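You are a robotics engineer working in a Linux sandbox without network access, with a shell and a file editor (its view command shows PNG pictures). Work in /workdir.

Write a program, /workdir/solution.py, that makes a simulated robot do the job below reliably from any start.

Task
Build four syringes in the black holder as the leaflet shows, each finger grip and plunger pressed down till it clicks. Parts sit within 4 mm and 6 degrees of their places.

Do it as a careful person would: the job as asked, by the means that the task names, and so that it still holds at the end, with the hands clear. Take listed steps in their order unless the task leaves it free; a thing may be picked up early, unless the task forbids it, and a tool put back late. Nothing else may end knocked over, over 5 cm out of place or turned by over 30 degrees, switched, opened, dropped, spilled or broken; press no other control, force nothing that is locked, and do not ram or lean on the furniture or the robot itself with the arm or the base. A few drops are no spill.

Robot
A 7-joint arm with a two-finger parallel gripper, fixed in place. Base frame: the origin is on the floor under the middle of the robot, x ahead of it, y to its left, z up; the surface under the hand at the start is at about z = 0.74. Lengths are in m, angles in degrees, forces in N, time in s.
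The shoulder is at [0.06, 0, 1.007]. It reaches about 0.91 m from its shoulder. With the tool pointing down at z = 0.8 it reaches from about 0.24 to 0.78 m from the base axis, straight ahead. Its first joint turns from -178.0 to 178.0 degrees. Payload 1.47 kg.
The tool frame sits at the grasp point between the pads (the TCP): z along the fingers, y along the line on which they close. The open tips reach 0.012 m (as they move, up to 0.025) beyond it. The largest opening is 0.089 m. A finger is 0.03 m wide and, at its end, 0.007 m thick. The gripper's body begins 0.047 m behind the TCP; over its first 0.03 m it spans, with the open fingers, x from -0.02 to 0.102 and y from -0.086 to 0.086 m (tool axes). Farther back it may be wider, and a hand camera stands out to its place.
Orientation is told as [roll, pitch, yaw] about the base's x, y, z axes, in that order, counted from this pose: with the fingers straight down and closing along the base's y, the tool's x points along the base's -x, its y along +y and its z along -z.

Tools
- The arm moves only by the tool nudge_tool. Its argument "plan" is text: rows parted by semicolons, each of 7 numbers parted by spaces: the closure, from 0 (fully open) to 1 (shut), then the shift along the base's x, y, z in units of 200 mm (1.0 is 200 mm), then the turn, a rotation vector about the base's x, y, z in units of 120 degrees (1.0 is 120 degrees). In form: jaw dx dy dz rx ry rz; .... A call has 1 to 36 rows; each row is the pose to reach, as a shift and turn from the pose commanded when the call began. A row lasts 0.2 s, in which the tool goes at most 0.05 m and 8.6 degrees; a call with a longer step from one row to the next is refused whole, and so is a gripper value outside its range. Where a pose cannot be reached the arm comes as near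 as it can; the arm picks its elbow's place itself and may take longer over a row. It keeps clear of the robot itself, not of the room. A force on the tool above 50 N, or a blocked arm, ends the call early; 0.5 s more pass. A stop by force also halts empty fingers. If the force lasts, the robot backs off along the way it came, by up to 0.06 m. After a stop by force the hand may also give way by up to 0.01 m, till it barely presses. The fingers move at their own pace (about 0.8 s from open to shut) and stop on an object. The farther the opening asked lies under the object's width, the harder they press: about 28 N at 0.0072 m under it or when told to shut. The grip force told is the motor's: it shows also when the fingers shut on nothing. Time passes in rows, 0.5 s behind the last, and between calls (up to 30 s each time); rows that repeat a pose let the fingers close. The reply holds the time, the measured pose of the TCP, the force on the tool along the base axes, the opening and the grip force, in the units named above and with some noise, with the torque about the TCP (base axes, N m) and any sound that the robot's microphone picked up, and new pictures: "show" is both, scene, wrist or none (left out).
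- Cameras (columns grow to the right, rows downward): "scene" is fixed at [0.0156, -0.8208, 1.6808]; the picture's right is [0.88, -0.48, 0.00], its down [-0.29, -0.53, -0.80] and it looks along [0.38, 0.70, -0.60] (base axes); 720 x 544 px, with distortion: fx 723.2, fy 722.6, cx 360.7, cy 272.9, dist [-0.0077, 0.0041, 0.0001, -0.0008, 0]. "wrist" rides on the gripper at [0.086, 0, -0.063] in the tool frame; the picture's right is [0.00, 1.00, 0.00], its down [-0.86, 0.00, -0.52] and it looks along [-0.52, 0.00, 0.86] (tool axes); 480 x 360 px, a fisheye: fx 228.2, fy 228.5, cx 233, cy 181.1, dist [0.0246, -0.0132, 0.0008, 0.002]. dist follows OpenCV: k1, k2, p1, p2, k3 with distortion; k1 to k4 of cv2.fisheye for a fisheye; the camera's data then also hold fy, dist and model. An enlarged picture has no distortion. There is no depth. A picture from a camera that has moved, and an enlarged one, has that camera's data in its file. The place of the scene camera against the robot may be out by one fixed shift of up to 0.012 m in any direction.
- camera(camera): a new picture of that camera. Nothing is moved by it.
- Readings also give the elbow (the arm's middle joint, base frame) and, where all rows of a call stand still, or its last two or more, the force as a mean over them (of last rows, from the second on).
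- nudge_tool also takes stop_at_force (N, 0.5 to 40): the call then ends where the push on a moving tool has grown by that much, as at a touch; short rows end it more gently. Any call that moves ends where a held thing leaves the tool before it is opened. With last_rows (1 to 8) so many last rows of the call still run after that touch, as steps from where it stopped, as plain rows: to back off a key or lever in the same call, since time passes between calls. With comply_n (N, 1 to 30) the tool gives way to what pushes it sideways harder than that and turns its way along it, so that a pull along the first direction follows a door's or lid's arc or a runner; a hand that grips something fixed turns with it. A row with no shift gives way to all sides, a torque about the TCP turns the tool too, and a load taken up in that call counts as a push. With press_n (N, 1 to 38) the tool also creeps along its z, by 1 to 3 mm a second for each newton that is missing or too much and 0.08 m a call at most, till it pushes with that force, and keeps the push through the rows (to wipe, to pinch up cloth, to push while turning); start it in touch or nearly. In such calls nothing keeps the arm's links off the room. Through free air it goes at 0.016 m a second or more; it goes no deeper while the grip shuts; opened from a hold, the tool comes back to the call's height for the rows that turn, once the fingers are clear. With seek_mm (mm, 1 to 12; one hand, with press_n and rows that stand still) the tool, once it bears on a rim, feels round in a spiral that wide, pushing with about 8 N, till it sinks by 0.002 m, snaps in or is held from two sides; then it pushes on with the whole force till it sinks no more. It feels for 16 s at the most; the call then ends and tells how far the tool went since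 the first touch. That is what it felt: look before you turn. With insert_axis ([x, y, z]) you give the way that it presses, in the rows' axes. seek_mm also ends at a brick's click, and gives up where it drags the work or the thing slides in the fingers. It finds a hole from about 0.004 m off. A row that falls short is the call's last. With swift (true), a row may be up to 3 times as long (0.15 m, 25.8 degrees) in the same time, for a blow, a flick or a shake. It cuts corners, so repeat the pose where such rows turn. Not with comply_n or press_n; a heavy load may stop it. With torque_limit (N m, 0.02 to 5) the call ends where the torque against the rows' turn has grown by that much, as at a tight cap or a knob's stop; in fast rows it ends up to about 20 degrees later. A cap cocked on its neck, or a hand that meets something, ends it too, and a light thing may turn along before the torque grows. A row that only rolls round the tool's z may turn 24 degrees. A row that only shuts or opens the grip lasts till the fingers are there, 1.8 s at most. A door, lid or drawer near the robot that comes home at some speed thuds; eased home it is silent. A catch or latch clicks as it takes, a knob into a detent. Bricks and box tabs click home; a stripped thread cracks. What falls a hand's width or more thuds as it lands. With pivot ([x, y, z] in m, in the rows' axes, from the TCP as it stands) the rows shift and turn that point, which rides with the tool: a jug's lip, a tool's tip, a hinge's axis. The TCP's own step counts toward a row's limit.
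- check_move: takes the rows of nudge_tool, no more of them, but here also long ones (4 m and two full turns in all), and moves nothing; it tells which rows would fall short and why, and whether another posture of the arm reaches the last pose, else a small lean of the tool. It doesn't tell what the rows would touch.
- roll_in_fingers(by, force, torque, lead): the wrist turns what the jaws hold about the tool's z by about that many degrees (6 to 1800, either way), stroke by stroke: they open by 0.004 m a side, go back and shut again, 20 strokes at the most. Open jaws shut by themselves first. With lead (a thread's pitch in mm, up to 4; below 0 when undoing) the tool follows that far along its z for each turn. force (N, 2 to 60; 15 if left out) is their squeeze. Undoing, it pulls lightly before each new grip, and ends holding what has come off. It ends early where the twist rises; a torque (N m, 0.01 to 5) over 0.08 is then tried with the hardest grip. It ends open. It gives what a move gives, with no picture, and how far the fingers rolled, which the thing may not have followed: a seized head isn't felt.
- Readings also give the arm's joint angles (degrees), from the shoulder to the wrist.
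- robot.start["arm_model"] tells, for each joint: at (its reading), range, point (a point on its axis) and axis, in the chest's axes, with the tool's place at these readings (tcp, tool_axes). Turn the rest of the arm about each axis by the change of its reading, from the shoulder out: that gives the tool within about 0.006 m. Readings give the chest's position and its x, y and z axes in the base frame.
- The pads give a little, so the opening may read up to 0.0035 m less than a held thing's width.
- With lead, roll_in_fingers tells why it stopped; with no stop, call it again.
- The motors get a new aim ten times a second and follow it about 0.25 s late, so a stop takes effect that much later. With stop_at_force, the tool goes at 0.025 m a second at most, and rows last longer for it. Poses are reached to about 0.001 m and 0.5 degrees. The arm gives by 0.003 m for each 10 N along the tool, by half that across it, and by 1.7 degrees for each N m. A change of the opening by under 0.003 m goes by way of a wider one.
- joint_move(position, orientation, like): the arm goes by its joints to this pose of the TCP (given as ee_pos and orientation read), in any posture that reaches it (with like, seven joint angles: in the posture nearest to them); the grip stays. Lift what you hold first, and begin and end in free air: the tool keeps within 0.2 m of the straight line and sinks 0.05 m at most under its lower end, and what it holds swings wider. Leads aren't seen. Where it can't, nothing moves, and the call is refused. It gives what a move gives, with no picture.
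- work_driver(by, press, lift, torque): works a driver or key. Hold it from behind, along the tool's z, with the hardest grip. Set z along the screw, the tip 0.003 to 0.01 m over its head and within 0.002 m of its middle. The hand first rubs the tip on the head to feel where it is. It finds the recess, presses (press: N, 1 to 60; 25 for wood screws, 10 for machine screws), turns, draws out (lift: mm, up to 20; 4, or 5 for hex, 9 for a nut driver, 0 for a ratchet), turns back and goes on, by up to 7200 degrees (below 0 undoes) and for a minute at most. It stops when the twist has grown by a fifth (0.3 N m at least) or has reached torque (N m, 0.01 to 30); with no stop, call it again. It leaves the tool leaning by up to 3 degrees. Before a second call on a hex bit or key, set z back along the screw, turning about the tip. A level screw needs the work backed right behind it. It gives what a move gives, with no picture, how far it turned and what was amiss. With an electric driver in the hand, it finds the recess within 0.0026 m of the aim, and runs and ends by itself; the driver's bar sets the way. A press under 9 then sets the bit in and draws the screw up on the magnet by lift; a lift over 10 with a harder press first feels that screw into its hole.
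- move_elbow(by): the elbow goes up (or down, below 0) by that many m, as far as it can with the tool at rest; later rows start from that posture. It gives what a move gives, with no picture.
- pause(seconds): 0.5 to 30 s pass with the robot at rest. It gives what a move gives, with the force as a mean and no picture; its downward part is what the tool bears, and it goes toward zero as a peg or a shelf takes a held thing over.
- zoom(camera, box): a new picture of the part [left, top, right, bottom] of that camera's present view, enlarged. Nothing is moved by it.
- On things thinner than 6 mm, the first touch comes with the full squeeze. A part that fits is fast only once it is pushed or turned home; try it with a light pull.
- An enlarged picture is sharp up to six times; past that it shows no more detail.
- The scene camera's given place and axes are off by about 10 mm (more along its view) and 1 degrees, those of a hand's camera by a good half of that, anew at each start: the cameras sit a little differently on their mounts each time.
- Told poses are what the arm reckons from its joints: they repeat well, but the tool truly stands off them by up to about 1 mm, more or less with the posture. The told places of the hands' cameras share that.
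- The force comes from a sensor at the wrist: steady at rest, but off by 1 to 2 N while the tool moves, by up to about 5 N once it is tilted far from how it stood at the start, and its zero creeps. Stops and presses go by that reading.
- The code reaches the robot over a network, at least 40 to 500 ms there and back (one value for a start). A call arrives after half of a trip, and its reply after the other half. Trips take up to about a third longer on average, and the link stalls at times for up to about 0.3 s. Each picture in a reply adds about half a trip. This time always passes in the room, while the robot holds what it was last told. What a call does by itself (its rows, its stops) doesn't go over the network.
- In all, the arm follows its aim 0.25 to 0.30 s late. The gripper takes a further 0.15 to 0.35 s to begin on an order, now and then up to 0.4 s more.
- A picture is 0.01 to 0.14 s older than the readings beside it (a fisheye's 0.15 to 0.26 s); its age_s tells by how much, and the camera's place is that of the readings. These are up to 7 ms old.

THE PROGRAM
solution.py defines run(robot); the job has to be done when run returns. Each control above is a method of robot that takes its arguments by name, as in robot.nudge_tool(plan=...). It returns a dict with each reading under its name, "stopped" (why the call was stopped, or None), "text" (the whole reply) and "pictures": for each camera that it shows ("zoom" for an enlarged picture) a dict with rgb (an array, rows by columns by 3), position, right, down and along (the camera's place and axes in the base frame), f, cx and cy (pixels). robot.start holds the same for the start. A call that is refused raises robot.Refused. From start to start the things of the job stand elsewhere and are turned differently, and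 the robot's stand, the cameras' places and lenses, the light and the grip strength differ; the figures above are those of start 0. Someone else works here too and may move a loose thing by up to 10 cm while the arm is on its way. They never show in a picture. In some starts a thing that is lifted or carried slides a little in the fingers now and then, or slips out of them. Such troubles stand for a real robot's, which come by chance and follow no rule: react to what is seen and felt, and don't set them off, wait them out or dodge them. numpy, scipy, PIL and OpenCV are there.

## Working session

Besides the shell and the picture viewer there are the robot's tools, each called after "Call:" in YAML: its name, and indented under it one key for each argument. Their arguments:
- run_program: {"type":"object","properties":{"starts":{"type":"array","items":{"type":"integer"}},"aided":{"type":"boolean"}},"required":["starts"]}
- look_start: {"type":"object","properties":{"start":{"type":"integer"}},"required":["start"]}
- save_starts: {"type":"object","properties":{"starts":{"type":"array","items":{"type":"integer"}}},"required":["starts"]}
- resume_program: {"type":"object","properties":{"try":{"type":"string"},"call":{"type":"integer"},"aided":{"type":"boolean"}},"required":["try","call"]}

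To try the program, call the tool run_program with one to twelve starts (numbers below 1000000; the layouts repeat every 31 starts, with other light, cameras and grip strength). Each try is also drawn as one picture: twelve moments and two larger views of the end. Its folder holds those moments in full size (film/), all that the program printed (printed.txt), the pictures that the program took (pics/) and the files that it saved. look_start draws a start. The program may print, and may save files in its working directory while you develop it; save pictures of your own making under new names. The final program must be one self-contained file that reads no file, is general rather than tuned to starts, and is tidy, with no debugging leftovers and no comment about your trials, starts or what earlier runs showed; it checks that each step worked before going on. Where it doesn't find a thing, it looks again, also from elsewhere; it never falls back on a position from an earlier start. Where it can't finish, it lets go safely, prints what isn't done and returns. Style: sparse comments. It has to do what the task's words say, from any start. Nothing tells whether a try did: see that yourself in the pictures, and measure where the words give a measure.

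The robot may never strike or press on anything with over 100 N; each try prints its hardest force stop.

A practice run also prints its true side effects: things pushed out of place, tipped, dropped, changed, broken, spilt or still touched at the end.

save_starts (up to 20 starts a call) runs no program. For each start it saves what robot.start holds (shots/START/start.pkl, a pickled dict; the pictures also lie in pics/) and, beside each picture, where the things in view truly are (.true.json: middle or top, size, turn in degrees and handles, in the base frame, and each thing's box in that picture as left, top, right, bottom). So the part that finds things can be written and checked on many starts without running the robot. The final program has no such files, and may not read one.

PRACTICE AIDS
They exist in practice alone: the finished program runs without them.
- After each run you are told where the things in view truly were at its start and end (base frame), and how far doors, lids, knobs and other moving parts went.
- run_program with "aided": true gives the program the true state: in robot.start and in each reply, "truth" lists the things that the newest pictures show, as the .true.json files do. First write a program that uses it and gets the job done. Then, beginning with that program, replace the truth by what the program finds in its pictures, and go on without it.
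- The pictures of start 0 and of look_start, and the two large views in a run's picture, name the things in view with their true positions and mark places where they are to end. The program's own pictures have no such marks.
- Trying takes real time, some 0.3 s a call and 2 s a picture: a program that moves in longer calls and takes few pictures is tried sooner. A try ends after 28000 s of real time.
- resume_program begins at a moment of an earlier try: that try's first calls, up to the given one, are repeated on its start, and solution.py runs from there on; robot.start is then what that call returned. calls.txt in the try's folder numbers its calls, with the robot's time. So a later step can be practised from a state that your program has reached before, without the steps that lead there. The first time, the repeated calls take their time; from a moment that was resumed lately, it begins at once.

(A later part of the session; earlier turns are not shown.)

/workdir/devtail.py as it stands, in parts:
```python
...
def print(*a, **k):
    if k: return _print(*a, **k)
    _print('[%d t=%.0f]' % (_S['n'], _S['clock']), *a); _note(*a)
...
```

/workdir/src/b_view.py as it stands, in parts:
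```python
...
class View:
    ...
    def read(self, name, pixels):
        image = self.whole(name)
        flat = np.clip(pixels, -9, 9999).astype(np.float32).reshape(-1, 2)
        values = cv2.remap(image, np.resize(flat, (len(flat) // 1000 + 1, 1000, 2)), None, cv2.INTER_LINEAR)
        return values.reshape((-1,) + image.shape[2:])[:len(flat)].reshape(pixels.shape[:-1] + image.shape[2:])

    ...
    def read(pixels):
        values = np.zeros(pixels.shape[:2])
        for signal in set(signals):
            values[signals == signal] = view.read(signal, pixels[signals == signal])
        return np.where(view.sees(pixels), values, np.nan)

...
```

Call:
run_program:
  starts: [1,2,3,5,10,11,12,13,15]
  aided: true

```text
start 1: the program ran to its end; ended at 684 s after 383 calls; force stops 0; side effects: none; picture: runs/011_start1/film.png
truly, at the start (base frame, m): glass barrel middle [0.492, 0.248, 0.793], turned 1.0 degrees; glass barrel middle [0.518, 0.372, 0.793], turned 124.0 degrees; glass barrel middle [0.637, 0.507, 0.793], turned 99.0 degrees; glass barrel middle [0.413, 0.08, 0.793], turned -23.0 degrees; finger grip middle [0.562, 0.307, 0.745], turned -91.0 degrees; plunger middle [0.679, -0.161, 0.807], turned -98.0 degrees; finger grip middle [0.367, -0.078, 0.745], turned -158.0 degrees; plunger middle [0.672, -0.21, 0.807], turned -78.0 degrees; finger grip middle [0.463, -0.077, 0.745], turned -143.0 degrees; plunger middle [0.665, -0.26, 0.807], turned -58.0 degrees; finger grip middle [0.672, -0.052, 0.745], turned 126.0 degrees; plunger middle [0.659, -0.309, 0.807], turned -38.0 degrees; plunger stand middle [0.669, -0.235, 0.755], turned -8.0 degrees
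truly, at the end (base frame, m): glass barrel middle [0.588, 0.153, 0.801], turned 30.0 degrees; glass barrel middle [0.588, -0.102, 0.801], turned -57.0 degrees; glass barrel middle [0.588, -0.037, 0.801], turned -169.0 degrees; glass barrel middle [0.588, 0.218, 0.801], turned 38.0 degrees; finger grip middle [0.588, 0.218, 0.855], turned -91.0 degrees; plunger middle [0.588, -0.037, 0.83], turned -8.0 degrees; finger grip middle [0.588, -0.037, 0.855], turned -90.0 degrees; plunger middle [0.588, 0.153, 0.83], turned -153.0 degrees; finger grip middle [0.588, 0.153, 0.855], turned 89.0 degrees; plunger middle [0.588, 0.218, 0.83], turned -163.0 degrees; finger grip middle [0.588, -0.102, 0.855], turned 88.0 degrees; plunger middle [0.588, -0.102, 0.83], turned -128.0 degrees; barrel stand middle [0.658, 0.358, 0.767], turned 0.0 degrees
[262 t=463] Setback: a finger grip did not go in.
[383 t=684] All four syringes are built.
[383 t=684] real 837 cpu 43 pics 100 MB 278

start 2: the program ran to its end; ended at 150 s after 99 calls; force stops 0; side effects: none; picture: runs/011_start2/film.png
truly, at the start (base frame, m): glass barrel middle [0.495, 0.184, 0.793], turned 118.0 degrees; glass barrel middle [0.553, 0.356, 0.793], turned -177.0 degrees; glass barrel middle [0.475, 0.264, 0.793], turned -18.0 degrees; glass barrel middle [0.791, 0.34, 0.775], turned -95.0 degrees; finger grip middle [0.748, 0.157, 0.745], turned -90.0 degrees; plunger middle [0.582, -0.198, 0.807], turned -73.0 degrees; finger grip middle [0.479, 0.129, 0.745], turned 70.0 degrees; plunger middle [0.596, -0.246, 0.807], turned -53.0 degrees; finger grip middle [0.469, -0.087, 0.745], turned 169.0 degrees; plunger middle [0.61, -0.294, 0.807], turned -33.0 degrees; finger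 grip middle [0.735, 0.014, 0.745], turned -2.0 degrees; plunger middle [0.625, -0.342, 0.807], turned -13.0 degrees; plunger stand middle [0.603, -0.27, 0.755], turned 17.0 degrees
truly, at the end (base frame, m): glass barrel middle [0.495, 0.184, 0.793], turned 118.0 degrees; glass barrel middle [0.553, 0.356, 0.793], turned -177.0 degrees; glass barrel middle [0.475, 0.264, 0.793], turned -18.0 degrees; glass barrel middle [0.791, 0.34, 0.775], turned -95.0 degrees; finger grip middle [0.748, 0.157, 0.745], turned -90.0 degrees; plunger middle [0.582, -0.198, 0.807], turned -73.0 degrees; finger grip middle [0.479, 0.129, 0.745], turned 70.0 degrees; plunger middle [0.596, -0.246, 0.807], turned -53.0 degrees; finger grip middle [0.469, -0.087, 0.745], turned 169.0 degrees; plunger middle [0.61, -0.294, 0.807], turned -33.0 degrees; finger grip middle [0.735, 0.014, 0.745], turned -2.0 degrees; plunger middle [0.625, -0.342, 0.807], turned -13.0 degrees
[72 t=118] Setback: a barrel cannot be seen from close by.
[73 t=120] Setback: a barrel cannot be seen from close by.
[74 t=121] Setback: a barrel cannot be seen from close by.
[75 t=122] Setback: a barrel cannot be seen from close by.
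[76 t=123] Setback: a barrel cannot be seen from close by.
[77 t=124] Setback: a barrel cannot be seen from close by.
[78 t=125] Setback: a barrel cannot be seen from close by.
[79 t=126] Setback: a barrel cannot be seen from close by.
[80 t=128] Setback: a barrel cannot be seen from close by.
[81 t=129] Setback: a barrel cannot be seen from close by.
[82 t=130] Setback: a barrel cannot be seen from close by.
[83 t=131] Setback: a barrel cannot be seen from close by.
[84 t=132] Setback: a barrel cannot be seen from close by.
[85 t=133] Setback: a barrel cannot be seen from close by.
[86 t=134] Setback: a barrel cannot be seen from close by.
[87 t=135] Setback: a barrel cannot be seen from close by.
[88 t=136] Setback: a barrel cannot be seen from close by.
[89 t=137] Setback: a barrel cannot be seen from close by.
[90 t=138] Setback: a barrel cannot be seen from close by.
[91 t=139] Setback: a barrel cannot be seen from close by.
[92 t=140] Setback: a barrel cannot be seen from close by.
[93 t=142] Setback: a barrel cannot be seen from close by.
[94 t=143] Setback: a barrel cannot be seen from close by.
[95 t=144] Setback: a barrel cannot be seen from close by.
[96 t=145] Setback: a barrel cannot be seen from close by.
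[99 t=150] Not done: 4 x barrel not fitted; 4 x finger grip not fitted; 4 x plunger not fitted.
[99 t=150] real 195 cpu 22 pics 37 MB 287

start 3: the program ran to its end; ended at 810 s after 383 calls; force stops 0; side effects: none; picture: runs/011_start3/film.png
truly, at the start (base frame, m): glass barrel middle [0.539, 0.327, 0.793], turned 127.0 degrees; glass barrel middle [0.414, 0.107, 0.793], turned 50.0 degrees; glass barrel middle [0.669, 0.502, 0.793], turned -135.0 degrees; glass barrel middle [0.458, 0.042, 0.793], turned -145.0 degrees; finger grip middle [0.329, 0.132, 0.745], turned -18.0 degrees; plunger middle [0.546, -0.233, 0.807], turned -98.0 degrees; finger grip middle [0.306, -0.126, 0.745], turned 130.0 degrees; plunger middle [0.539, -0.282, 0.807], turned -78.0 degrees; finger grip middle [0.639, 0.147, 0.745], turned -169.0 degrees; plunger middle [0.532, -0.332, 0.807], turned -58.0 degrees; finger grip middle [0.693, -0.159, 0.745], turned 60.0 degrees; plunger middle [0.524, -0.381, 0.807], turned -38.0 degrees; barrel stand middle [0.608, 0.358, 0.767], turned 0.0 degrees
truly, at the end (base frame, m): glass barrel middle [0.538, 0.218, 0.801], turned 67.0 degrees; glass barrel middle [0.538, -0.102, 0.801], turned -101.0 degrees; glass barrel middle [0.538, 0.153, 0.801], turned -89.0 degrees; glass barrel middle [0.538, -0.037, 0.801], turned 49.0 degrees; finger grip middle [0.538, 0.218, 0.855], turned -90.0 degrees; plunger middle [0.538, -0.102, 0.83], turned -8.0 degrees; finger grip middle [0.538, 0.153, 0.855], turned -89.0 degrees; plunger middle [0.538, -0.037, 0.83], turned 12.0 degrees; finger grip middle [0.538, -0.102, 0.855], turned 90.0 degrees; plunger middle [0.538, 0.153, 0.83], turned -88.0 degrees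; finger grip middle [0.538, -0.037, 0.855], turned -89.0 degrees; plunger middle [0.538, 0.218, 0.83], turned 67.0 degrees; barrel stand middle [0.608, 0.358, 0.767], turned 0.0 degrees; leaflet middle [0.812, 0.139, 0.873], turned -92.0 degrees
[383 t=810] All four syringes are built.
[383 t=810] real 941 cpu 45 pics 101 MB 277

start 5: the program ran to its end; ended at 713 s after 420 calls; force stops 0; side effects: none; picture: runs/011_start5/film.png
truly, at the start (base frame, m): glass barrel middle [0.464, 0.133, 0.793], turned 19.0 degrees; glass barrel middle [0.553, 0.36, 0.793], turned -17.0 degrees; glass barrel middle [0.469, 0.281, 0.753], turned 140.0 degrees; glass barrel middle [0.552, 0.512, 0.793], turned -152.0 degrees; finger grip middle [0.508, 0.346, 0.745], turned -20.0 degrees; plunger middle [0.651, -0.197, 0.807], turned -86.0 degrees; finger grip middle [0.386, 0.255, 0.745], turned 104.0 degrees; plunger middle [0.655, -0.247, 0.807], turned -66.0 degrees; finger grip middle [0.656, 0.137, 0.745], turned 168.0 degrees; plunger middle [0.658, -0.297, 0.807], turned -46.0 degrees; finger grip middle [0.424, -0.188, 0.745], turned -40.0 degrees; plunger middle [0.662, -0.347, 0.807], turned -26.0 degrees; barrel stand middle [0.605, 0.358, 0.767], turned 4.0 degrees; leaflet middle [0.828, 0.086, 0.873], turned -86.0 degrees
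truly, at the end (base frame, m): glass barrel middle [0.538, -0.037, 0.801], turned -130.0 degrees; glass barrel middle [0.538, -0.102, 0.801], turned -93.0 degrees; glass barrel middle [0.538, 0.218, 0.801], turned -136.0 degrees; glass barrel middle [0.538, 0.153, 0.801], turned 131.0 degrees; finger grip middle [0.538, -0.037, 0.855], turned -89.0 degrees; plunger middle [0.538, 0.153, 0.83], turned -176.0 degrees; finger grip middle [0.538, 0.218, 0.855], turned 91.0 degrees; plunger middle [0.538, 0.218, 0.83], turned 9.0 degrees; finger grip middle [0.538, 0.153, 0.855], turned 89.0 degrees; plunger middle [0.538, -0.037, 0.83], turned -151.0 degrees; finger grip middle [0.538, -0.102, 0.855], turned -90.0 degrees; plunger middle [0.538, -0.102, 0.83], turned 124.0 degrees; barrel stand middle [0.605, 0.358, 0.767], turned 4.0 degrees
[200 t=360] Setback: a finger grip did not go in.
[220 t=392] Setback: a finger grip is not where it was.
[247 t=412] looked around for finger grip
[420 t=713] All four syringes are built.
[420 t=713] real 901 cpu 47 pics 122 MB 288

start 10: the program ran to its end; ended at 841 s after 388 calls; force stops 0; side effects: none; picture: runs/011_start10/film.png
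truly, at the start (base frame, m): glass barrel middle [0.77, 0.374, 0.793], turned 76.0 degrees; glass barrel middle [0.499, 0.168, 0.793], turned 42.0 degrees; glass barrel middle [0.709, 0.524, 0.793], turned -135.0 degrees; glass barrel middle [0.614, 0.321, 0.793], turned -59.0 degrees; finger grip middle [0.501, 0.249, 0.745], turned -123.0 degrees; plunger middle [0.681, -0.231, 0.807], turned -95.0 degrees; finger grip middle [0.516, -0.143, 0.745], turned 89.0 degrees; plunger middle [0.677, -0.281, 0.807], turned -75.0 degrees; finger grip middle [0.753, 0.08, 0.745], turned -108.0 degrees; plunger middle [0.673, -0.331, 0.807], turned -55.0 degrees; finger grip middle [0.714, -0.114, 0.745], turned 4.0 degrees; plunger middle [0.669, -0.38, 0.807], turned -35.0 degrees
truly, at the end (base frame, m): glass barrel middle [0.638, -0.102, 0.801], turned 149.0 degrees; glass barrel middle [0.638, -0.037, 0.801], turned -79.0 degrees; glass barrel middle [0.638, 0.153, 0.801], turned -31.0 degrees; glass barrel middle [0.638, 0.218, 0.802], turned 46.0 degrees; finger grip middle [0.638, -0.037, 0.855], turned 90.0 degrees; plunger middle [0.638, 0.153, 0.83], turned -170.0 degrees; finger grip middle [0.638, 0.218, 0.855], turned -90.0 degrees; plunger middle [0.638, -0.037, 0.83], turned -165.0 degrees; finger grip middle [0.638, 0.153, 0.855], turned 91.0 degrees; plunger middle [0.638, -0.102, 0.83], turned -131.0 degrees; finger grip middle [0.638, -0.102, 0.855], turned -91.0 degrees; plunger middle [0.638, 0.218, 0.83], turned 70.0 degrees
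[388 t=841] All four syringes are built.
[388 t=841] real 959 cpu 40 pics 101 MB 280

start 11: the program ran to its end; ended at 719 s after 391 calls; force stops 0; side effects: none; picture: runs/011_start11/film.png
truly, at the start (base frame, m): glass barrel middle [0.666, 0.464, 0.793], turned 38.0 degrees; glass barrel middle [0.51, 0.386, 0.793], turned 39.0 degrees; glass barrel middle [0.518, -0.024, 0.759], turned -47.0 degrees; glass barrel middle [0.427, -0.055, 0.793], turned 9.0 degrees; finger grip middle [0.265, -0.053, 0.745], turned -80.0 degrees; plunger middle [0.546, -0.261, 0.807], turned -70.0 degrees; finger grip middle [0.625, -0.091, 0.745], turned 118.0 degrees; plunger middle [0.563, -0.308, 0.807], turned -50.0 degrees; finger grip middle [0.411, 0.225, 0.745], turned -178.0 degrees; plunger middle [0.581, -0.355, 0.807], turned -30.0 degrees; finger grip middle [0.691, -0.224, 0.745], turned -113.0 degrees; plunger middle [0.598, -0.402, 0.807], turned -10.0 degrees; barrel stand middle [0.608, 0.308, 0.767], turned 0.0 degrees; leaflet middle [0.814, 0.056, 0.873], turned -91.0 degrees
truly, at the end (base frame, m): glass barrel middle [0.538, 0.168, 0.801], turned 134.0 degrees; glass barrel middle [0.538, 0.103, 0.801], turned 80.0 degrees; glass barrel middle [0.538, -0.087, 0.801], turned -46.0 degrees; glass barrel middle [0.538, -0.152, 0.801], turned -49.0 degrees; finger grip middle [0.538, 0.103, 0.855], turned -89.0 degrees; plunger middle [0.538, 0.103, 0.83], turned -22.0 degrees; finger grip middle [0.538, -0.152, 0.855], turned -90.0 degrees; plunger middle [0.538, -0.152, 0.83], turned -140.0 degrees; finger grip middle [0.538, 0.168, 0.855], turned 89.0 degrees; plunger middle [0.538, -0.087, 0.83], turned 30.0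 degrees; finger grip middle [0.538, -0.087, 0.855], turned 90.0 degrees; plunger middle [0.538, 0.168, 0.83], turned 80.0 degrees; barrel stand middle [0.608, 0.308, 0.767], turned 0.0 degrees; leaflet middle [0.814, 0.056, 0.873], turned -91.0 degrees
[228 t=424] Setback: a finger grip did not go in.
[391 t=719] All four syringes are built.
[391 t=719] real 899 cpu 38 pics 101 MB 293

start 12: the program ran to its end; ended at 770 s after 427 calls; force stops 0; side effects: none; picture: runs/011_start12/film.png
truly, at the start (base frame, m): glass barrel middle [0.553, 0.541, 0.793], turned -85.0 degrees; glass barrel middle [0.701, 0.334, 0.753], turned -108.0 degrees; glass barrel middle [0.627, 0.117, 0.793], turned -22.0 degrees; glass barrel middle [0.469, 0.142, 0.793], turned -137.0 degrees; finger grip middle [0.332, 0.256, 0.745], turned -152.0 degrees; plunger middle [0.5, -0.173, 0.807], turned -75.0 degrees; finger grip middle [0.465, 0.342, 0.745], turned -43.0 degrees; plunger middle [0.513, -0.221, 0.807], turned -55.0 degrees; finger grip middle [0.654, -0.237, 0.745], turned 155.0 degrees; plunger middle [0.526, -0.269, 0.807], turned -35.0 degrees; finger grip middle [0.649, 0.224, 0.745], turned 37.0 degrees; plunger middle [0.539, -0.317, 0.807], turned -15.0 degrees; plunger stand middle [0.519, -0.245, 0.755], turned 15.0 degrees
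truly, at the end (base frame, m): glass barrel middle [0.538, 0.013, 0.801], turned -47.0 degrees; glass barrel middle [0.538, 0.268, 0.801], turned -146.0 degrees; glass barrel middle [0.538, -0.052, 0.802], turned -120.0 degrees; glass barrel middle [0.538, 0.203, 0.802], turned -79.0 degrees; finger grip middle [0.538, 0.203, 0.855], turned -91.0 degrees; plunger middle [0.538, -0.052, 0.83], turned -180.0 degrees; finger grip middle [0.538, 0.268, 0.855], turned 90.0 degrees; plunger middle [0.538, 0.013, 0.83], turned 35.0 degrees; finger grip middle [0.538, -0.052, 0.855], turned -92.0 degrees; plunger middle [0.538, 0.268, 0.83], turned 40.0 degrees; finger grip middle [0.538, 0.013, 0.855], turned 90.0 degrees; plunger middle [0.538, 0.203, 0.83], turned 60.0 degrees; barrel stand middle [0.608, 0.39, 0.767], turned 8.0 degrees
[168 t=314] ASIDE barrel
[250 t=465] Setback: a finger grip did not go in.
[280 t=518] Setback: a finger grip did not go in.
[308 t=567] Setback: a finger grip did not go in.
[427 t=770] All four syringes are built.
[427 t=770] real 956 cpu 47 pics 108 MB 279

start 13: the program ran to its end; ended at 705 s after 373 calls; force stops 0; side effects: none; picture: runs/011_start13/film.png
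truly, at the start (base frame, m): glass barrel middle [0.442, 0.389, 0.793], turned -174.0 degrees; glass barrel middle [0.439, 0.273, 0.793], turned 175.0 degrees; glass barrel middle [0.517, 0.224, 0.801], turned 118.0 degrees; glass barrel middle [0.593, 0.158, 0.753], turned 23.0 degrees; finger grip middle [0.406, 0.035, 0.745], turned -174.0 degrees; plunger middle [0.551, -0.152, 0.807], turned -87.0 degrees; finger grip middle [0.413, -0.039, 0.745], turned 161.0 degrees; plunger middle [0.554, -0.202, 0.807], turned -67.0 degrees; finger grip middle [0.423, 0.119, 0.745], turned 28.0 degrees; plunger middle [0.556, -0.252, 0.807], turned -47.0 degrees; finger grip middle [0.644, 0.061, 0.745], turned 69.0 degrees; plunger middle [0.559, -0.302, 0.807], turned -27.0 degrees; plunger stand middle [0.555, -0.227, 0.755], turned 3.0 degrees
truly, at the end (base frame, m): glass barrel middle [0.538, 0.268, 0.801], turned -177.0 degrees; glass barrel middle [0.538, 0.013, 0.801], turned 58.0 degrees; glass barrel middle [0.538, -0.052, 0.802], turned -106.0 degrees; glass barrel middle [0.538, 0.203, 0.801], turned -80.0 degrees; finger grip middle [0.538, 0.013, 0.855], turned -87.0 degrees; plunger middle [0.538, 0.203, 0.83], turned -177.0 degrees; finger grip middle [0.537, -0.053, 0.855], turned 90.0 degrees; plunger middle [0.538, 0.268, 0.83], turned 23.0 degrees; finger grip middle [0.538, 0.203, 0.855], turned -90.0 degrees; plunger middle [0.538, 0.013, 0.83], turned -32.0 degrees; finger grip middle [0.538, 0.268, 0.855], turned -93.0 degrees; plunger middle [0.537, -0.052, 0.83], turned 63.0 degrees; barrel stand middle [0.608, 0.408, 0.767], turned 0.0 degrees; leaflet middle [0.799, 0.214, 0.873], turned -86.0 degrees
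[373 t=705] All four syringes are built.
[373 t=705] real 860 cpu 46 pics 100 MB 297

start 15: the program ran to its end; ended at 703 s after 374 calls; force stops 0; side effects: none; picture: runs/011_start15/film.png
truly, at the start (base frame, m): glass barrel middle [0.682, 0.226, 0.793], turned -122.0 degrees; glass barrel middle [0.753, 0.198, 0.793], turned -176.0 degrees; glass barrel middle [0.636, 0.466, 0.793], turned -32.0 degrees; glass barrel middle [0.707, 0.099, 0.793], turned -23.0 degrees; finger grip middle [0.482, 0.033, 0.745], turned 173.0 degrees; plunger middle [0.696, -0.137, 0.807], turned -90.0 degrees; finger grip middle [0.598, 0.376, 0.745], turned 136.0 degrees; plunger middle [0.696, -0.187, 0.807], turned -70.0 degrees; finger grip middle [0.47, 0.117, 0.745], turned 154.0 degrees; plunger middle [0.697, -0.237, 0.807], turned -50.0 degrees; finger grip middle [0.602, -0.156, 0.745], turned -10.0 degrees; plunger middle [0.697, -0.287, 0.807], turned -30.0 degrees
truly, at the end (base frame, m): glass barrel middle [0.638, -0.052, 0.801], turned -106.0 degrees; glass barrel middle [0.638, 0.268, 0.801], turned 138.0 degrees; glass barrel middle [0.638, 0.203, 0.802], turned -4.0 degrees; glass barrel middle [0.638, 0.013, 0.801], turned -174.0 degrees; finger grip middle [0.638, 0.203, 0.855], turned 91.0 degrees; plunger middle [0.638, -0.052, 0.83], turned -164.0 degrees; finger grip middle [0.638, 0.268, 0.855], turned 91.0 degrees; plunger middle [0.638, 0.268, 0.83], turned 21.0 degrees; finger grip middle [0.638, 0.013, 0.855], turned -91.0 degrees; plunger middle [0.638, 0.013, 0.83], turned 33.0 degrees; finger grip middle [0.638, -0.052, 0.855], turned 92.0 degrees; plunger middle [0.638, 0.203, 0.83], turned 61.0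 degrees
[374 t=703] All four syringes are built.
[374 t=703] real 841 cpu 41 pics 99 MB 291
```

```bash
cd /workdir && grep '^##' runs/011_start2/calls.log | head -20 | cut -c1-400; for s in 1 5 11 12; do echo == $s; grep -n -B12 -A2 'did not go in' runs/011_start$s/calls.log | cut -c1-260; done
```

```text
## [21 t=34] holder [0.6388 0.0576 0.7401] -0.0 mount [-2.2  2.6  5.2 -4.1 -3.1 -5.9  0.9]
## [54 t=69] noted barrel: [0.476 0.265 0.796] [0.496 0.184 0.794] [0.553 0.358 0.792] [ 1.037 -0.081  0.765] [0.786 0.164 0.793] [0.786 0.341 0.779] [0.8   0.129 0.77 ] [0.896 0.544 0.784]
## [54 t=69] noted finger grip: [0.748 0.156 0.744] [0.734 0.013 0.744] [ 0.469 -0.084  0.743] [0.479 0.13  0.743]
## [54 t=69] noted plunger: [ 0.625 -0.341  0.806] [ 0.581 -0.203  0.806] [ 0.611 -0.295  0.806] [ 0.597 -0.246  0.806] [ 0.614 -0.295  0.75 ] [ 0.647 -0.399  0.751] [ 0.599 -0.245  0.751] [ 0.673 -0.379  0.752]
## [60 t=95]   fit barrel v[31, 32] ok q=0.96/0.96 [0.4759 0.2636 0.7941] tilt 0.1 err [ 1. -0.  1.] ttilt 0
## [66 t=105]   fit barrel v[33, 34] ok q=0.93/0.93 [0.4961 0.184  0.7936] tilt 0.2 err [1. 0. 1.] ttilt 0
## [72 t=118]   fit barrel v[35, 36] ok q=0.92/0.92 [0.5536 0.3561 0.7938] tilt 0.1 err [1. 0. 1.] ttilt 0
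## [72 t=118] Setback: a barrel cannot be seen from close by.
## [73 t=120] Setback: a barrel cannot be seen from close by.
## [74 t=121] Setback: a barrel cannot be seen from close by.
## [75 t=122] Setback: a barrel cannot be seen from close by.
## [76 t=123] Setback: a barrel cannot be seen from close by.
## [77 t=124] Setback: a barrel cannot be seen from close by.
## [78 t=125] Setback: a barrel cannot be seen from close by.
## [79 t=126] Setback: a barrel cannot be seen from close by.
## [80 t=128] Setback: a barrel cannot be seen from close by.
## [81 t=129] Setback: a barrel cannot be seen from close by.
## [82 t=130] Setback: a barrel cannot be seen from close by.
## [83 t=131] Setback: a barrel cannot be seen from close by.
## [84 t=132] Setback: a barrel cannot be seen from close by.
== 1
338-256 nudge_tool 4 {} 455.2 [0.5889, 0.2174, 0.9503] [0.0, 0.1, 122.2] [0.0, 0.0, -0.3] 0.0387 [70.7, 35.7, -63.7, 91.7, 32.9, 73.6, 59.5] None None
339-257 pause  {'seconds': 0.5} 456.3 [0.5889, 0.2174, 0.9504] [0.0, 0.1, 122.2] [0.2, -0.2, 0.1] 0.0387 [70.7, 35.7, -63.7, 91.7, 32.9, 73.6, 59.5] None None
340-258 zoom  {'camera': 'wrist', 'box': [149, 108, 343, 302]} None None None None None None None None
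341-## [258 t=456]   fit finger grip v[73] ok q=1.00/1.00 [0.5894 0.2165 0.9297] tilt 0.3 err [ 0.  0. -0.] ttilt 1
342-## [258 t=456]   in hand swing -0.3 roll 0.2 at [ 1.   0.1 25.7] w 39/49
343-## [258 t=456]   seated v73 q=0.62 [0.5886 0.2173 0.8015] tilt 0.5 err [ 1. -1.  0.] ttilt 0
344-## [258 t=456]   mouth [-0.6 -0.6  0. ]
345-259 nudge_tool 7 {} 458.6 [0.5878, 0.2176, 0.8848] [0.1, 0.6, 121.2] [-0.1, 0.0, -0.1] 0.0387 [70.6, 40.0, -61.0, 97.4, 37.4, 65.7, 57.9] None None
346-260 nudge_tool 12 {'stop_at_force': 4} 460.4 [0.5883, 0.2179, 0.88] [0.1, 0.6, 121.2] [-0.1, -0.1, 0.6] 0.0387 [70.2, 40.3, -60.5, 97.5, 37.6, 65.2, 57.7] None stopped in row 6: the force on the tool changed by as much as was asked; the commanded pose now 
347-## [260 t=460]   pushed False height 4.3 clicks 3
348-261 nudge_tool 4 {'stop_at_force': 10} 461.9 [0.5879, 0.2178, 0.8887] [0.1, 0.6, 121.2] [0.1, 0.1, -0.3] 0.0387 [70.6, 39.6, -61.0, 97.2, 36.9, 66.0, 58.2] None None
349-262 pause  {'seconds': 0.5} 463.0 [0.5878, 0.2178, 0.8886] [0.1, 0.6, 121.2] [0.2, -0.1, -0.1] 0.0387 [70.6, 39.6, -61.0, 97.2, 36.9, 66.0, 58.2] None None
350:## [262 t=463] Setback: a finger grip did not go in.
351-263 pause  {'seconds': 0.5} 464.1 [0.5878, 0.2178, 0.8886] [0.1, 0.6, 121.2] [0.2, -0.1, -0.2] 0.0387 [70.6, 39.6, -61.0, 97.2, 36.9, 66.0, 58.2] None None
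352-264 nudge_tool 26 {} 469.9 [0.5891, 0.2166, 0.9492] [0.2, 0.1, -72.9] [0.1, -0.3, -0.1] 0.0387 [50.0, 23.4, -33.6, 93.4, 13.9, 67.1, -93.9] None None
== 5
247-194 nudge_tool 20 {} 351.8 [0.5335, 0.1473, 0.9531] [-0.1, -0.1, -121.8] [0.5, -0.2, -0.2] 0.036 [1.2, 6.0, 16.7, 112.4, -1.9, 61.9, -39.4] None None
248-195 pause  {'seconds': 0.5} 352.8 [0.5335, 0.1469, 0.9531] [-0.1, 0.0, -121.8] [0.2, 0.2, 0.0] 0.036 [1.1, 6.0, 16.7, 112.4, -1.9, 61.9, -39.5] None None
249-196 zoom  {'camera': 'wrist', 'box': [137, 106, 325, 295]} None None None None None None None None
250-## [196 t=353]   fit finger grip v[62] ok q=0.97/0.97 [0.5372 0.1542 0.9291] tilt 1.2 err [0. 0. 0.] ttilt 2
251-## [196 t=353]   in hand swing -1.1 roll 0.3 at [ 8.  -0.7 29. ] w 39/59
252-## [196 t=353]   seated v62 q=0.53 [0.5379 0.1541 0.8017] tilt 0.2 err [-0.  1.  1.] ttilt 0
253-## [196 t=353]   mouth [-0.   0.3  0. ]
254-197 nudge_tool 7 {} 355.0 [0.5349, 0.1465, 0.8883] [0.3, 1.1, -111.7] [0.1, 0.0, -0.3] 0.036 [0.6, 10.1, 16.9, 118.9, -3.0, 50.5, -49.1] None None
255-198 nudge_tool 12 {'stop_at_force': 4} 357.0 [0.5353, 0.1466, 0.8825] [0.3, 1.0, -111.7] [0.1, -0.1, -0.3] 0.036 [0.7, 10.7, 16.8, 119.1, -3.2, 49.8, -49.0] None stopped in row 7: the force on the tool changed by as much as was asked; the commanded pose no
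256-## [198 t=357]   pushed False height 3.4 clicks 0
257-199 nudge_tool 4 {'stop_at_force': 10} 358.4 [0.5351, 0.1464, 0.892] [0.3, 1.0, -111.7] [0.1, -0.1, 0.0] 0.036 [0.6, 9.8, 16.9, 118.6, -2.8, 51.2, -49.3] None None
258-200 pause  {'seconds': 0.5} 359.5 [0.5352, 0.1464, 0.892] [0.3, 1.0, -111.7] [0.2, -0.2, -0.1] 0.036 [0.6, 9.8, 16.9, 118.6, -2.8, 51.2, -49.2] None None
259:## [200 t=360] Setback: a finger grip did not go in.
260-201 pause  {'seconds': 0.5} 360.5 [0.5352, 0.1464, 0.892] [0.3, 1.0, -111.7] [0.1, -0.2, -0.3] 0.036 [0.6, 9.8, 16.9, 118.6, -2.8, 51.2, -49.2] None None
261-202 nudge_tool 6 {} 362.4 [0.5346, 0.1459, 0.954] [0.3, 1.0, -111.7] [0.0, 0.1, -0.2] 0.036 [0.3, 5.4, 17.0, 113.2, -1.1, 60.8, -50.5] None None
== 11
287-222 nudge_tool 3 {} 416.1 [0.5397, -0.0791, 0.9527] [0.0, 0.0, -105.9] [-0.1, -0.3, -0.1] 0.0361 [27.0, 5.0, -37.4, 114.6, 3.4, 61.5, -86.1] None None
288-223 pause  {'seconds': 0.5} 417.2 [0.5397, -0.079, 0.9528] [0.0, 0.0, -105.9] [0.2, -0.3, 0.1] 0.0361 [27.0, 5.0, -37.4, 114.6, 3.4, 61.5, -86.1] None None
289-224 zoom  {'camera': 'wrist', 'box': [135, 127, 323, 316]} None None None None None None None None
290-## [224 t=417]   fit finger grip v[66] ok q=0.87/0.87 [ 0.5375 -0.0864  0.9286] tilt 2.2 err [-0. -0. -0.] ttilt 1
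291-## [224 t=417]   in hand swing -1.5 roll 1.5 at [-7.8 -0.2 29.2] w 39/59
292-## [224 t=417]   seated v66 q=0.63 [ 0.5375 -0.0855  0.8018] tilt 1.2 err [-0.  1. -0.] ttilt 1
293-## [224 t=417]   mouth [-0.3  2.2  0. ]
294-225 nudge_tool 7 {} 419.8 [0.5395, -0.077, 0.888] [1.3, 1.5, -111.9] [0.0, -0.3, -0.2] 0.0361 [29.7, 9.6, -40.5, 122.0, 9.8, 49.5, -84.7] None None
295-226 nudge_tool 12 {'stop_at_force': 4} 421.7 [0.5401, -0.0776, 0.8847] [1.3, 1.5, -111.9] [0.1, -0.1, 0.8] 0.0361 [29.4, 10.1, -40.3, 122.1, 10.2, 49.1, -85.0] None stopped in row 6: the force on the tool changed by as much as was asked; the commanded pose
296-## [226 t=422]   pushed False height 5.0 clicks 1
297-227 nudge_tool 4 {'stop_at_force': 10} 423.1 [0.5398, -0.0775, 0.8927] [1.3, 1.5, -111.9] [0.0, -0.3, -0.1] 0.0361 [29.6, 9.1, -40.4, 121.7, 9.3, 50.1, -84.3] None None
298-228 pause  {'seconds': 0.5} 424.2 [0.5397, -0.0775, 0.8926] [1.3, 1.5, -111.9] [0.0, -0.2, -0.2] 0.0361 [29.6, 9.1, -40.4, 121.7, 9.3, 50.1, -84.3] None None
299:## [228 t=424] Setback: a finger grip did not go in.
300-229 pause  {'seconds': 0.5} 425.4 [0.5397, -0.0775, 0.8926] [1.3, 1.5, -111.9] [-0.2, -0.3, -0.1] 0.0361 [29.6, 9.1, -40.4, 121.7, 9.3, 50.1, -84.3] None None
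301-230 nudge_tool 31 {} 432.4 [0.5388, 0.08, 0.9529] [1.6, 0.7, 85.4] [0.0, -0.4, 0.0] 0.0361 [50.2, 6.8, -42.2, 112.9, 4.7, 63.9, 100.6] None None
== 12
314-244 nudge_tool 25 {} 457.3 [0.5381, 0.2016, 0.9508] [-0.2, 0.1, 121.9] [0.5, 0.4, 0.1] 0.0388 [18.1, 9.9, 5.1, 107.6, -1.0, 62.3, 81.7] None None
315-245 pause  {'seconds': 0.5} 458.4 [0.5381, 0.2013, 0.9505] [-0.2, 0.1, 121.9] [0.2, 0.0, -0.3] 0.0388 [18.1, 10.0, 5.1, 107.6, -1.0, 62.3, 81.7] None None
316-246 zoom  {'camera': 'wrist', 'box': [139, 112, 334, 306]} None None None None None None None None
317-## [246 t=458]   fit finger grip v[71] ok q=0.98/0.98 [0.5374 0.2004 0.929 ] tilt 0.6 err [-2. -1. -1.] ttilt 1
318-## [246 t=458]   in hand swing -0.7 roll 0.1 at [ 0.3  1.1 26.5] w 39/59
319-## [246 t=458]   seated v71 q=0.65 [0.538  0.2016 0.8012] tilt 0.2 err [ 0. -1.  0.] ttilt 0
320-## [246 t=458]   mouth [-0.  -0.3  0. ]
321-247 nudge_tool 7 {} 460.7 [0.5384, 0.2025, 0.8856] [-0.1, 0.5, 121.0] [0.0, -0.3, -0.4] 0.0388 [18.6, 14.3, 4.9, 113.0, -2.1, 52.6, 83.6] None None
322-248 nudge_tool 12 {'stop_at_force': 4} 462.7 [0.539, 0.2027, 0.8805] [-0.1, 0.5, 121.0] [0.1, -0.3, 0.3] 0.0388 [18.6, 14.9, 4.8, 113.2, -2.2, 51.9, 83.6] None stopped in row 7: the force on the tool changed by as much as was asked; the commanded pose now 
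323-## [248 t=463]   pushed False height 4.2 clicks 1
324-249 nudge_tool 4 {'stop_at_force': 10} 464.1 [0.5385, 0.2025, 0.889] [-0.1, 0.5, 121.0] [0.2, 0.0, -0.2] 0.0388 [18.6, 14.1, 4.9, 112.7, -2.1, 53.1, 83.6] None None
325-250 pause  {'seconds': 0.5} 465.3 [0.5384, 0.2025, 0.8889] [-0.1, 0.5, 121.0] [0.0, 0.1, -0.1] 0.0388 [18.6, 14.1, 4.9, 112.7, -2.1, 53.1, 83.6] None None
326:## [250 t=465] Setback: a finger grip did not go in.
327-251 pause  {'seconds': 0.5} 466.4 [0.5385, 0.2025, 0.8889] [-0.1, 0.5, 121.0] [0.3, 0.0, 0.0] 0.0388 [18.6, 14.1, 4.9, 112.7, -2.1, 53.1, 83.6] None None
328-252 nudge_tool 26 {} 472.3 [0.5375, 0.2005, 0.9494] [0.2, 0.8, -73.1] [0.3, -0.1, -0.6] 0.0388 [5.3, 10.3, 18.4, 107.9, -2.8, 62.0, -82.1] None None
--
360-274 nudge_tool 11 {} 509.6 [0.5379, -0.0531, 0.9503] [-0.1, -0.2, 90.0] [0.3, -0.2, -0.8] 0.0384 [-0.5, 3.0, -6.0, 116.3, 0.6, 60.6, 83.2] None None
361-275 pause  {'seconds': 0.5} 510.8 [0.538, -0.053, 0.9503] [-0.1, -0.2, 90.0] [0.1, -0.1, -0.8] 0.0384 [-0.5, 3.0, -6.0, 116.3, 0.6, 60.6, 83.2] None None
362-276 zoom  {'camera': 'wrist', 'box': [132, 109, 330, 307]} None None None None None None None None
363-## [276 t=511]   fit finger grip v[76] ok q=0.98/0.98 [ 0.5375 -0.0549  0.9299] tilt 0.8 err [-2.  0. -0.] ttilt 2
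364-## [276 t=511]   in hand swing -0.1 roll 0.6 at [ 2.   0.5 25.4] w 39/59
365-## [276 t=511]   seated v76 q=0.67 [ 0.5373 -0.0532  0.8012] tilt 0.3 err [-1. -1.  0.] ttilt 0
366-## [276 t=511]   mouth [-0.6  0.   0. ]
367-277 nudge_tool 7 {} 513.1 [0.5383, -0.0516, 0.8836] [0.6, 0.1, 81.9] [0.2, -0.1, -0.1] 0.0384 [-0.1, 8.3, -6.2, 121.3, 1.1, 51.1, 91.2] None None
368-278 nudge_tool 12 {'stop_at_force': 4} 515.1 [0.5386, -0.0513, 0.8784] [0.6, 0.1, 81.9] [0.5, 0.2, -0.3] 0.0384 [-0.1, 8.8, -6.2, 121.6, 1.1, 50.2, 91.1] None stopped in row 7: the force on the tool changed by as much as was asked; the commanded pose now l
369-## [278 t=515]   pushed False height 3.3 clicks 2
370-279 nudge_tool 4 {'stop_at_force': 10} 516.6 [0.5377, -0.0516, 0.8889] [0.5, 0.1, 81.9] [0.1, 0.0, -0.5] 0.0384 [-0.1, 7.8, -6.2, 121.0, 1.0, 51.8, 91.2] None None
371-280 pause  {'seconds': 0.5} 517.7 [0.5375, -0.0516, 0.8886] [0.6, 0.1, 81.9] [0.1, 0.4, -0.5] 0.0384 [-0.1, 7.8, -6.2, 121.0, 1.0, 51.8, 91.2] None None
372:## [280 t=518] Setback: a finger grip did not go in.
373-281 pause  {'seconds': 0.5} 518.9 [0.5375, -0.0516, 0.8886] [0.6, 0.1, 81.9] [0.1, 0.2, -0.4] 0.0384 [-0.1, 7.8, -6.2, 121.0, 1.0, 51.8, 91.2] None None
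374-282 nudge_tool 16 {} 522.7 [0.539, 0.2686, 0.9496] [0.5, 0.1, 81.9] [0.4, 0.0, -0.8] 0.0384 [22.4, 16.4, 7.7, 99.1, -2.2, 65.1, 128.9] None None
--
404-302 nudge_tool 24 {} 558.7 [0.5371, -0.0528, 0.95] [0.0, 0.0, -122.2] [0.0, -0.1, -0.1] 0.0388 [-23.9, 3.1, 17.9, 116.3, -1.0, 60.8, -63.3] None None
405-303 pause  {'seconds': 0.5} 559.9 [0.5371, -0.0532, 0.9501] [0.0, 0.1, -122.3] [0.2, -0.1, -0.2] 0.0388 [-24.0, 3.1, 17.9, 116.3, -1.0, 60.8, -63.3] None None
406-304 zoom  {'camera': 'wrist', 'box': [128, 111, 323, 306]} None None None None None None None None
407-## [304 t=560]   fit finger grip v[81] ok q=0.94/0.94 [ 0.5382 -0.0555  0.9299] tilt 0.8 err [ 0. -3. -0.] ttilt 2
408-## [304 t=560]   in hand swing -0.9 roll -0.2 at [-1.5  2.2 25.2] w 39/59
409-## [304 t=560]   seated v81 q=0.56 [ 0.5379 -0.0532  0.8012] tilt 0.3 err [-0. -1. -1.] ttilt 0
410-## [304 t=560]   mouth [ 0.6 -0.   0. ]
411-305 nudge_tool 7 {} 562.2 [0.5369, -0.051, 0.8838] [-0.2, 1.0, -122.3] [0.3, 0.0, -0.1] 0.0388 [-23.5, 7.8, 17.4, 122.5, -1.8, 49.9, -62.7] None None
412-306 nudge_tool 12 {'stop_at_force': 4} 564.2 [0.5376, -0.0515, 0.8789] [0.0, 0.9, -122.3] [0.1, 0.0, 0.0] 0.0388 [-23.3, 8.3, 17.3, 122.8, -2.2, 48.9, -62.4] None stopped in row 7: the force on the tool changed by as much as was asked; the commanded pose n
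413-## [306 t=564]   pushed False height 4.0 clicks 3
414-307 nudge_tool 4 {'stop_at_force': 10} 565.7 [0.537, -0.0508, 0.8879] [0.0, 0.9, -122.3] [0.5, 0.2, -0.6] 0.0388 [-23.3, 7.4, 17.4, 122.3, -1.8, 50.2, -62.6] None None
415-308 pause  {'seconds': 0.5} 566.8 [0.5369, -0.0508, 0.8877] [0.0, 0.9, -122.3] [0.6, 0.2, -0.6] 0.0388 [-23.3, 7.4, 17.4, 122.3, -1.8, 50.2, -62.6] None None
416:## [308 t=567] Setback: a finger grip did not go in.
417-309 pause  {'seconds': 0.5} 567.9 [0.5369, -0.0508, 0.8877] [0.0, 0.9, -122.3] [0.5, 0.2, -0.5] 0.0388 [-23.3, 7.4, 17.4, 122.3, -1.8, 50.2, -62.6] None None
418-310 nudge_tool 6 {} 569.8 [0.5362, -0.0509, 0.9505] [-0.3, 1.0, -122.4] [0.8, -0.4, -0.5] 0.0388 [-23.4, 2.7, 17.1, 116.8, 0.3, 60.5, -64.1] None None
```

```bash
cd /workdir && cat > dev33.py <<'EOF'
import sys,re,glob
for d in sorted(glob.glob('runs/%s_start*'%sys.argv[1])):
    L=open(d+'/calls.log').read().split('\n')
    for i,l in enumerate(L):
        if 'in hand' in l and sys.argv[2] in L[i-1]:
            out=[]; j=i+1; m=''
            while j<len(L) and 'pushed' not in L[j] and 'in hand' not in L[j]:
                x=L[j]
                if 'mouth' in x: m=x.split('mouth')[1]
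                if 'nudge_tool' in x:
                    v=re.findall(r'\[([^\]]*)\]',x); z=float(v[0].split(',')[2]); f=[float(a) for a in v[2].split(',')]
                    out.append('%.1f(%s)%s'%(z*1000,','.join('%.1f'%a for a in f),'SNAP' if 'snap' in x else '*' if 'stopped' in x else ''))
                j+=1
            conf=next((x for x in L[j:j+12] if 'CONFIRM' in x),'')
            print(d[-7:], l.split('in hand')[1].split(' at')[0], 'm',m,' '.join(out), L[j].split('pushed')[-1][:18] if j<len(L) else '', conf.split('astray')[-1])
EOF
python3 dev33.py 011 'finger grip'
```

```text
_start1  swing -0.9 roll 0.1 m  [-0.3  0.3  0. ] 888.0(0.0,-0.3,0.2) 878.8(-0.4,-0.4,1.0)SNAP  True height 0.3 c  0.3 mm 0.1 deg
_start1  swing -0.3 roll 0.1 m  [-0.  -0.3  0. ] 885.7(0.1,-0.2,0.1) 876.8(0.1,0.0,0.8)SNAP  True height 0.4 c  0.6 mm 0.0 deg
_start1  swing 0.6 roll 0.1 m  [-0.6  0.   0. ] 887.6(0.1,-0.1,-0.1) 879.3(-0.3,0.1,0.8)SNAP  True height 0.8 c  1.1 mm 0.6 deg
_start1  swing -0.3 roll 0.2 m  [-0.6 -0.6  0. ] 884.8(-0.1,0.0,-0.1) 880.0(-0.1,-0.1,0.6)*  False height 4.3  
_start1  swing -1.4 roll -0.9 m  [-1.  0.  0.] 884.3(0.0,-0.2,0.1) 875.6(1.8,0.8,0.2)SNAP  True height 0.2 c  0.7 mm 0.6 deg
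start10  swing 0.3 roll 0.0 m  [0. 0. 0.] 887.4(0.1,0.1,-0.3) 878.4(-0.1,0.3,-0.4)SNAP  True height 0.1 c  0.9 mm 0.1 deg
start10  swing -14.4 roll 0.2 m  [-1.6  1.9  0. ] 888.9(-0.2,0.4,-0.2) 879.9(-0.1,0.5,0.3)SNAP  True height -0.1   0.5 mm 0.6 deg
start10  swing -0.0 roll -0.1 m  [1.3 1.  0. ] 888.2(-0.1,0.2,-0.5) 879.1(-0.2,0.1,0.6)SNAP  True height -0.0   0.9 mm 0.2 deg
start10  swing 0.2 roll 0.1 m  [-0.  -0.3  0. ] 884.5(-0.1,0.0,-0.1) 876.3(-0.3,0.3,-0.2)SNAP  True height 0.5 c  0.3 mm 0.1 deg
start11  swing 0.5 roll -0.2 m  [ 0.6 -0.3  0. ] 888.2(-0.2,0.1,0.0) 879.6(-0.2,-0.2,1.0)SNAP  True height 0.2 c  1.5 mm 0.1 deg
start11  swing -1.5 roll 1.5 m  [-0.3  2.2  0. ] 888.0(0.0,-0.3,-0.2) 884.7(0.1,-0.1,0.8)*  False height 5.0  
start11  swing -0.9 roll 1.2 m  [ 0.3 -0.6  0. ] 888.6(0.2,-0.1,-0.4) 879.6(0.3,-0.1,0.8)SNAP  True height 0.2 c  1.6 mm 0.3 deg
start11  swing -0.1 roll -0.9 m  [ 0.3 -0.3  0. ] 885.0(0.1,0.2,0.0) 876.6(-0.6,-1.0,0.6)SNAP  True height 0.0 c  0.6 mm 0.4 deg
start11  swing -0.3 roll 0.5 m  [ 0.3 -0.   0. ] 887.5(0.2,0.2,-0.1) 879.3(-0.1,-0.2,0.3)SNAP  True height 0.7 c  0.7 mm 0.7 deg
start12  swing -0.3 roll 0.3 m  [-1.  -0.6  0. ] 884.5(0.2,-0.1,-0.1) 875.8(-0.3,0.0,-0.3)SNAP  True height -0.1   0.6 mm 0.1 deg
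start12  swing -0.7 roll 0.1 m  [-0.  -0.3  0. ] 885.6(0.0,-0.3,-0.4) 880.5(0.1,-0.3,0.3)*  False height 4.2  
start12  swing -0.7 roll -0.2 m  [1.  0.6 0. ] 884.5(0.1,-0.3,-0.2) 875.9(0.5,-0.4,-0.1)SNAP  True height 0.4 c  1.0 mm 0.0 deg
start12  swing -0.1 roll 0.6 m  [-0.6  0.   0. ] 883.6(0.2,-0.1,-0.1) 878.4(0.5,0.2,-0.3)*  False height 3.3  
start12  swing -3.5 roll 0.3 m  [-0.3  0.3  0. ] 883.6(0.5,-0.1,-0.3) 875.2(0.1,0.3,0.8)SNAP  True height 0.5 c  1.0 mm 0.2 deg
start12  swing -0.9 roll -0.2 m  [ 0.6 -0.   0. ] 883.8(0.3,0.0,-0.1) 878.9(0.1,0.0,0.0)*  False height 4.0  
start12  swing -0.6 roll -0.2 m  [1.  0.3 0. ] 884.1(0.3,-0.1,-0.9) 878.0(-1.5,-0.4,-1.3)SNAP  True height 2.8 c  1.8 mm 0.1 deg
start13  swing 0.1 roll -0.6 m  [ 1.6 -2.9  0. ] 888.2(-0.7,-0.1,-0.1) 879.7(-2.9,1.0,1.4)SNAP  True height 0.1 c  1.5 mm 0.3 deg
start13  swing -0.7 roll -0.1 m  [-0.6  1.   0. ] 884.7(-0.5,-0.3,0.3) 876.2(-0.4,-0.3,0.1)SNAP  True height 0.5 c  0.5 mm 0.1 deg
start13  swing 0.0 roll 0.6 m  [-0.6 -0.6  0. ] 888.6(-0.5,-0.3,0.6) 879.7(-0.4,-0.1,1.3)SNAP  True height 0.2 c  1.7 mm 0.2 deg
start13  swing 0.5 roll -1.6 m  [-0.   0.6  0. ] 888.7(-0.7,-0.4,0.3) 879.2(-0.2,-0.2,1.2)SNAP  True height -0.1   0.9 mm 0.3 deg
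start15  swing 0.1 roll -0.4 m  [0.3 0.3 0. ] 885.9(-0.1,-0.8,-0.1) 878.4(0.1,-0.6,-0.3)SNAP  True height 1.1 c  0.4 mm 0.2 deg
start15  swing 1.0 roll 0.6 m  [-0.3  0.3  0. ] 887.6(0.0,-0.5,-0.1) 879.2(-0.5,-0.8,0.0)SNAP  True height 0.3 c  0.4 mm 1.5 deg
start15  swing -0.6 roll 0.7 m  [-0.3 -0.3  0. ] 888.2(-0.4,-0.5,0.0) 879.0(0.2,-0.1,0.4)SNAP  True height -0.0   0.8 mm 0.0 deg
start15  swing 1.1 roll -1.6 m  [0.  0.3 0. ] 882.4(-0.4,-0.6,-0.3) 872.9(1.7,-1.1,0.1)SNAP  True height -0.8   0.8 mm 0.8 deg
_start3  swing -0.3 roll 0.6 m  [ 1. -0.  0.] 888.7(0.3,0.1,0.1) 880.2(0.3,0.1,-0.3)SNAP  True height 0.5 c  0.6 mm 0.0 deg
_start3  swing -0.2 roll -0.3 m  [ 0.3 -0.   0. ] 884.4(0.5,0.0,0.1) 875.6(-0.9,0.7,0.0)SNAP  True height 0.0 c  0.8 mm 0.4 deg
_start3  swing -1.1 roll 0.3 m  [0.6 0.3 0. ] 884.7(0.4,0.0,0.1) 876.4(0.2,-0.1,0.8)SNAP  True height 0.5 c  0.3 mm 0.0 deg
_start3  swing 1.1 roll 0.0 m  [-0.3 -0.3  0. ] 887.8(0.4,0.0,0.2) 879.5(0.2,-0.6,0.3)SNAP  True height 0.4 c  1.5 mm 0.2 deg
_start5  swing -1.1 roll 0.3 m  [-0.   0.3  0. ] 888.3(0.1,0.0,-0.3) 882.5(0.1,-0.1,-0.3)*  False height 3.4  
_start5  swing -1.2 roll 0.3 m  [-0.3  0.3  0. ] 888.2(0.1,-0.2,-0.2) 879.1(-0.1,-0.2,0.7)SNAP  True height -0.1   0.3 mm 0.3 deg
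_start5  swing -0.5 roll -0.1 m  [ 0.3 -0.3  0. ] 886.8(0.0,0.0,-0.2) 879.4(-0.2,0.0,0.5)SNAP  True height 1.1 c  1.3 mm 0.1 deg
_start5  swing -0.3 roll 0.7 m  [1. 0. 0.] 887.4(0.1,0.1,0.0) 879.3(-1.0,0.8,0.1)SNAP  True height 0.5 c  1.2 mm 0.5 deg
_start5  swing 0.4 roll -2.3 m  [0.3 0.6 0. ] 884.6(0.1,0.2,0.0) 877.1(1.8,0.6,0.0)SNAP  True height 1.5 c  1.2 mm 1.1 deg
```

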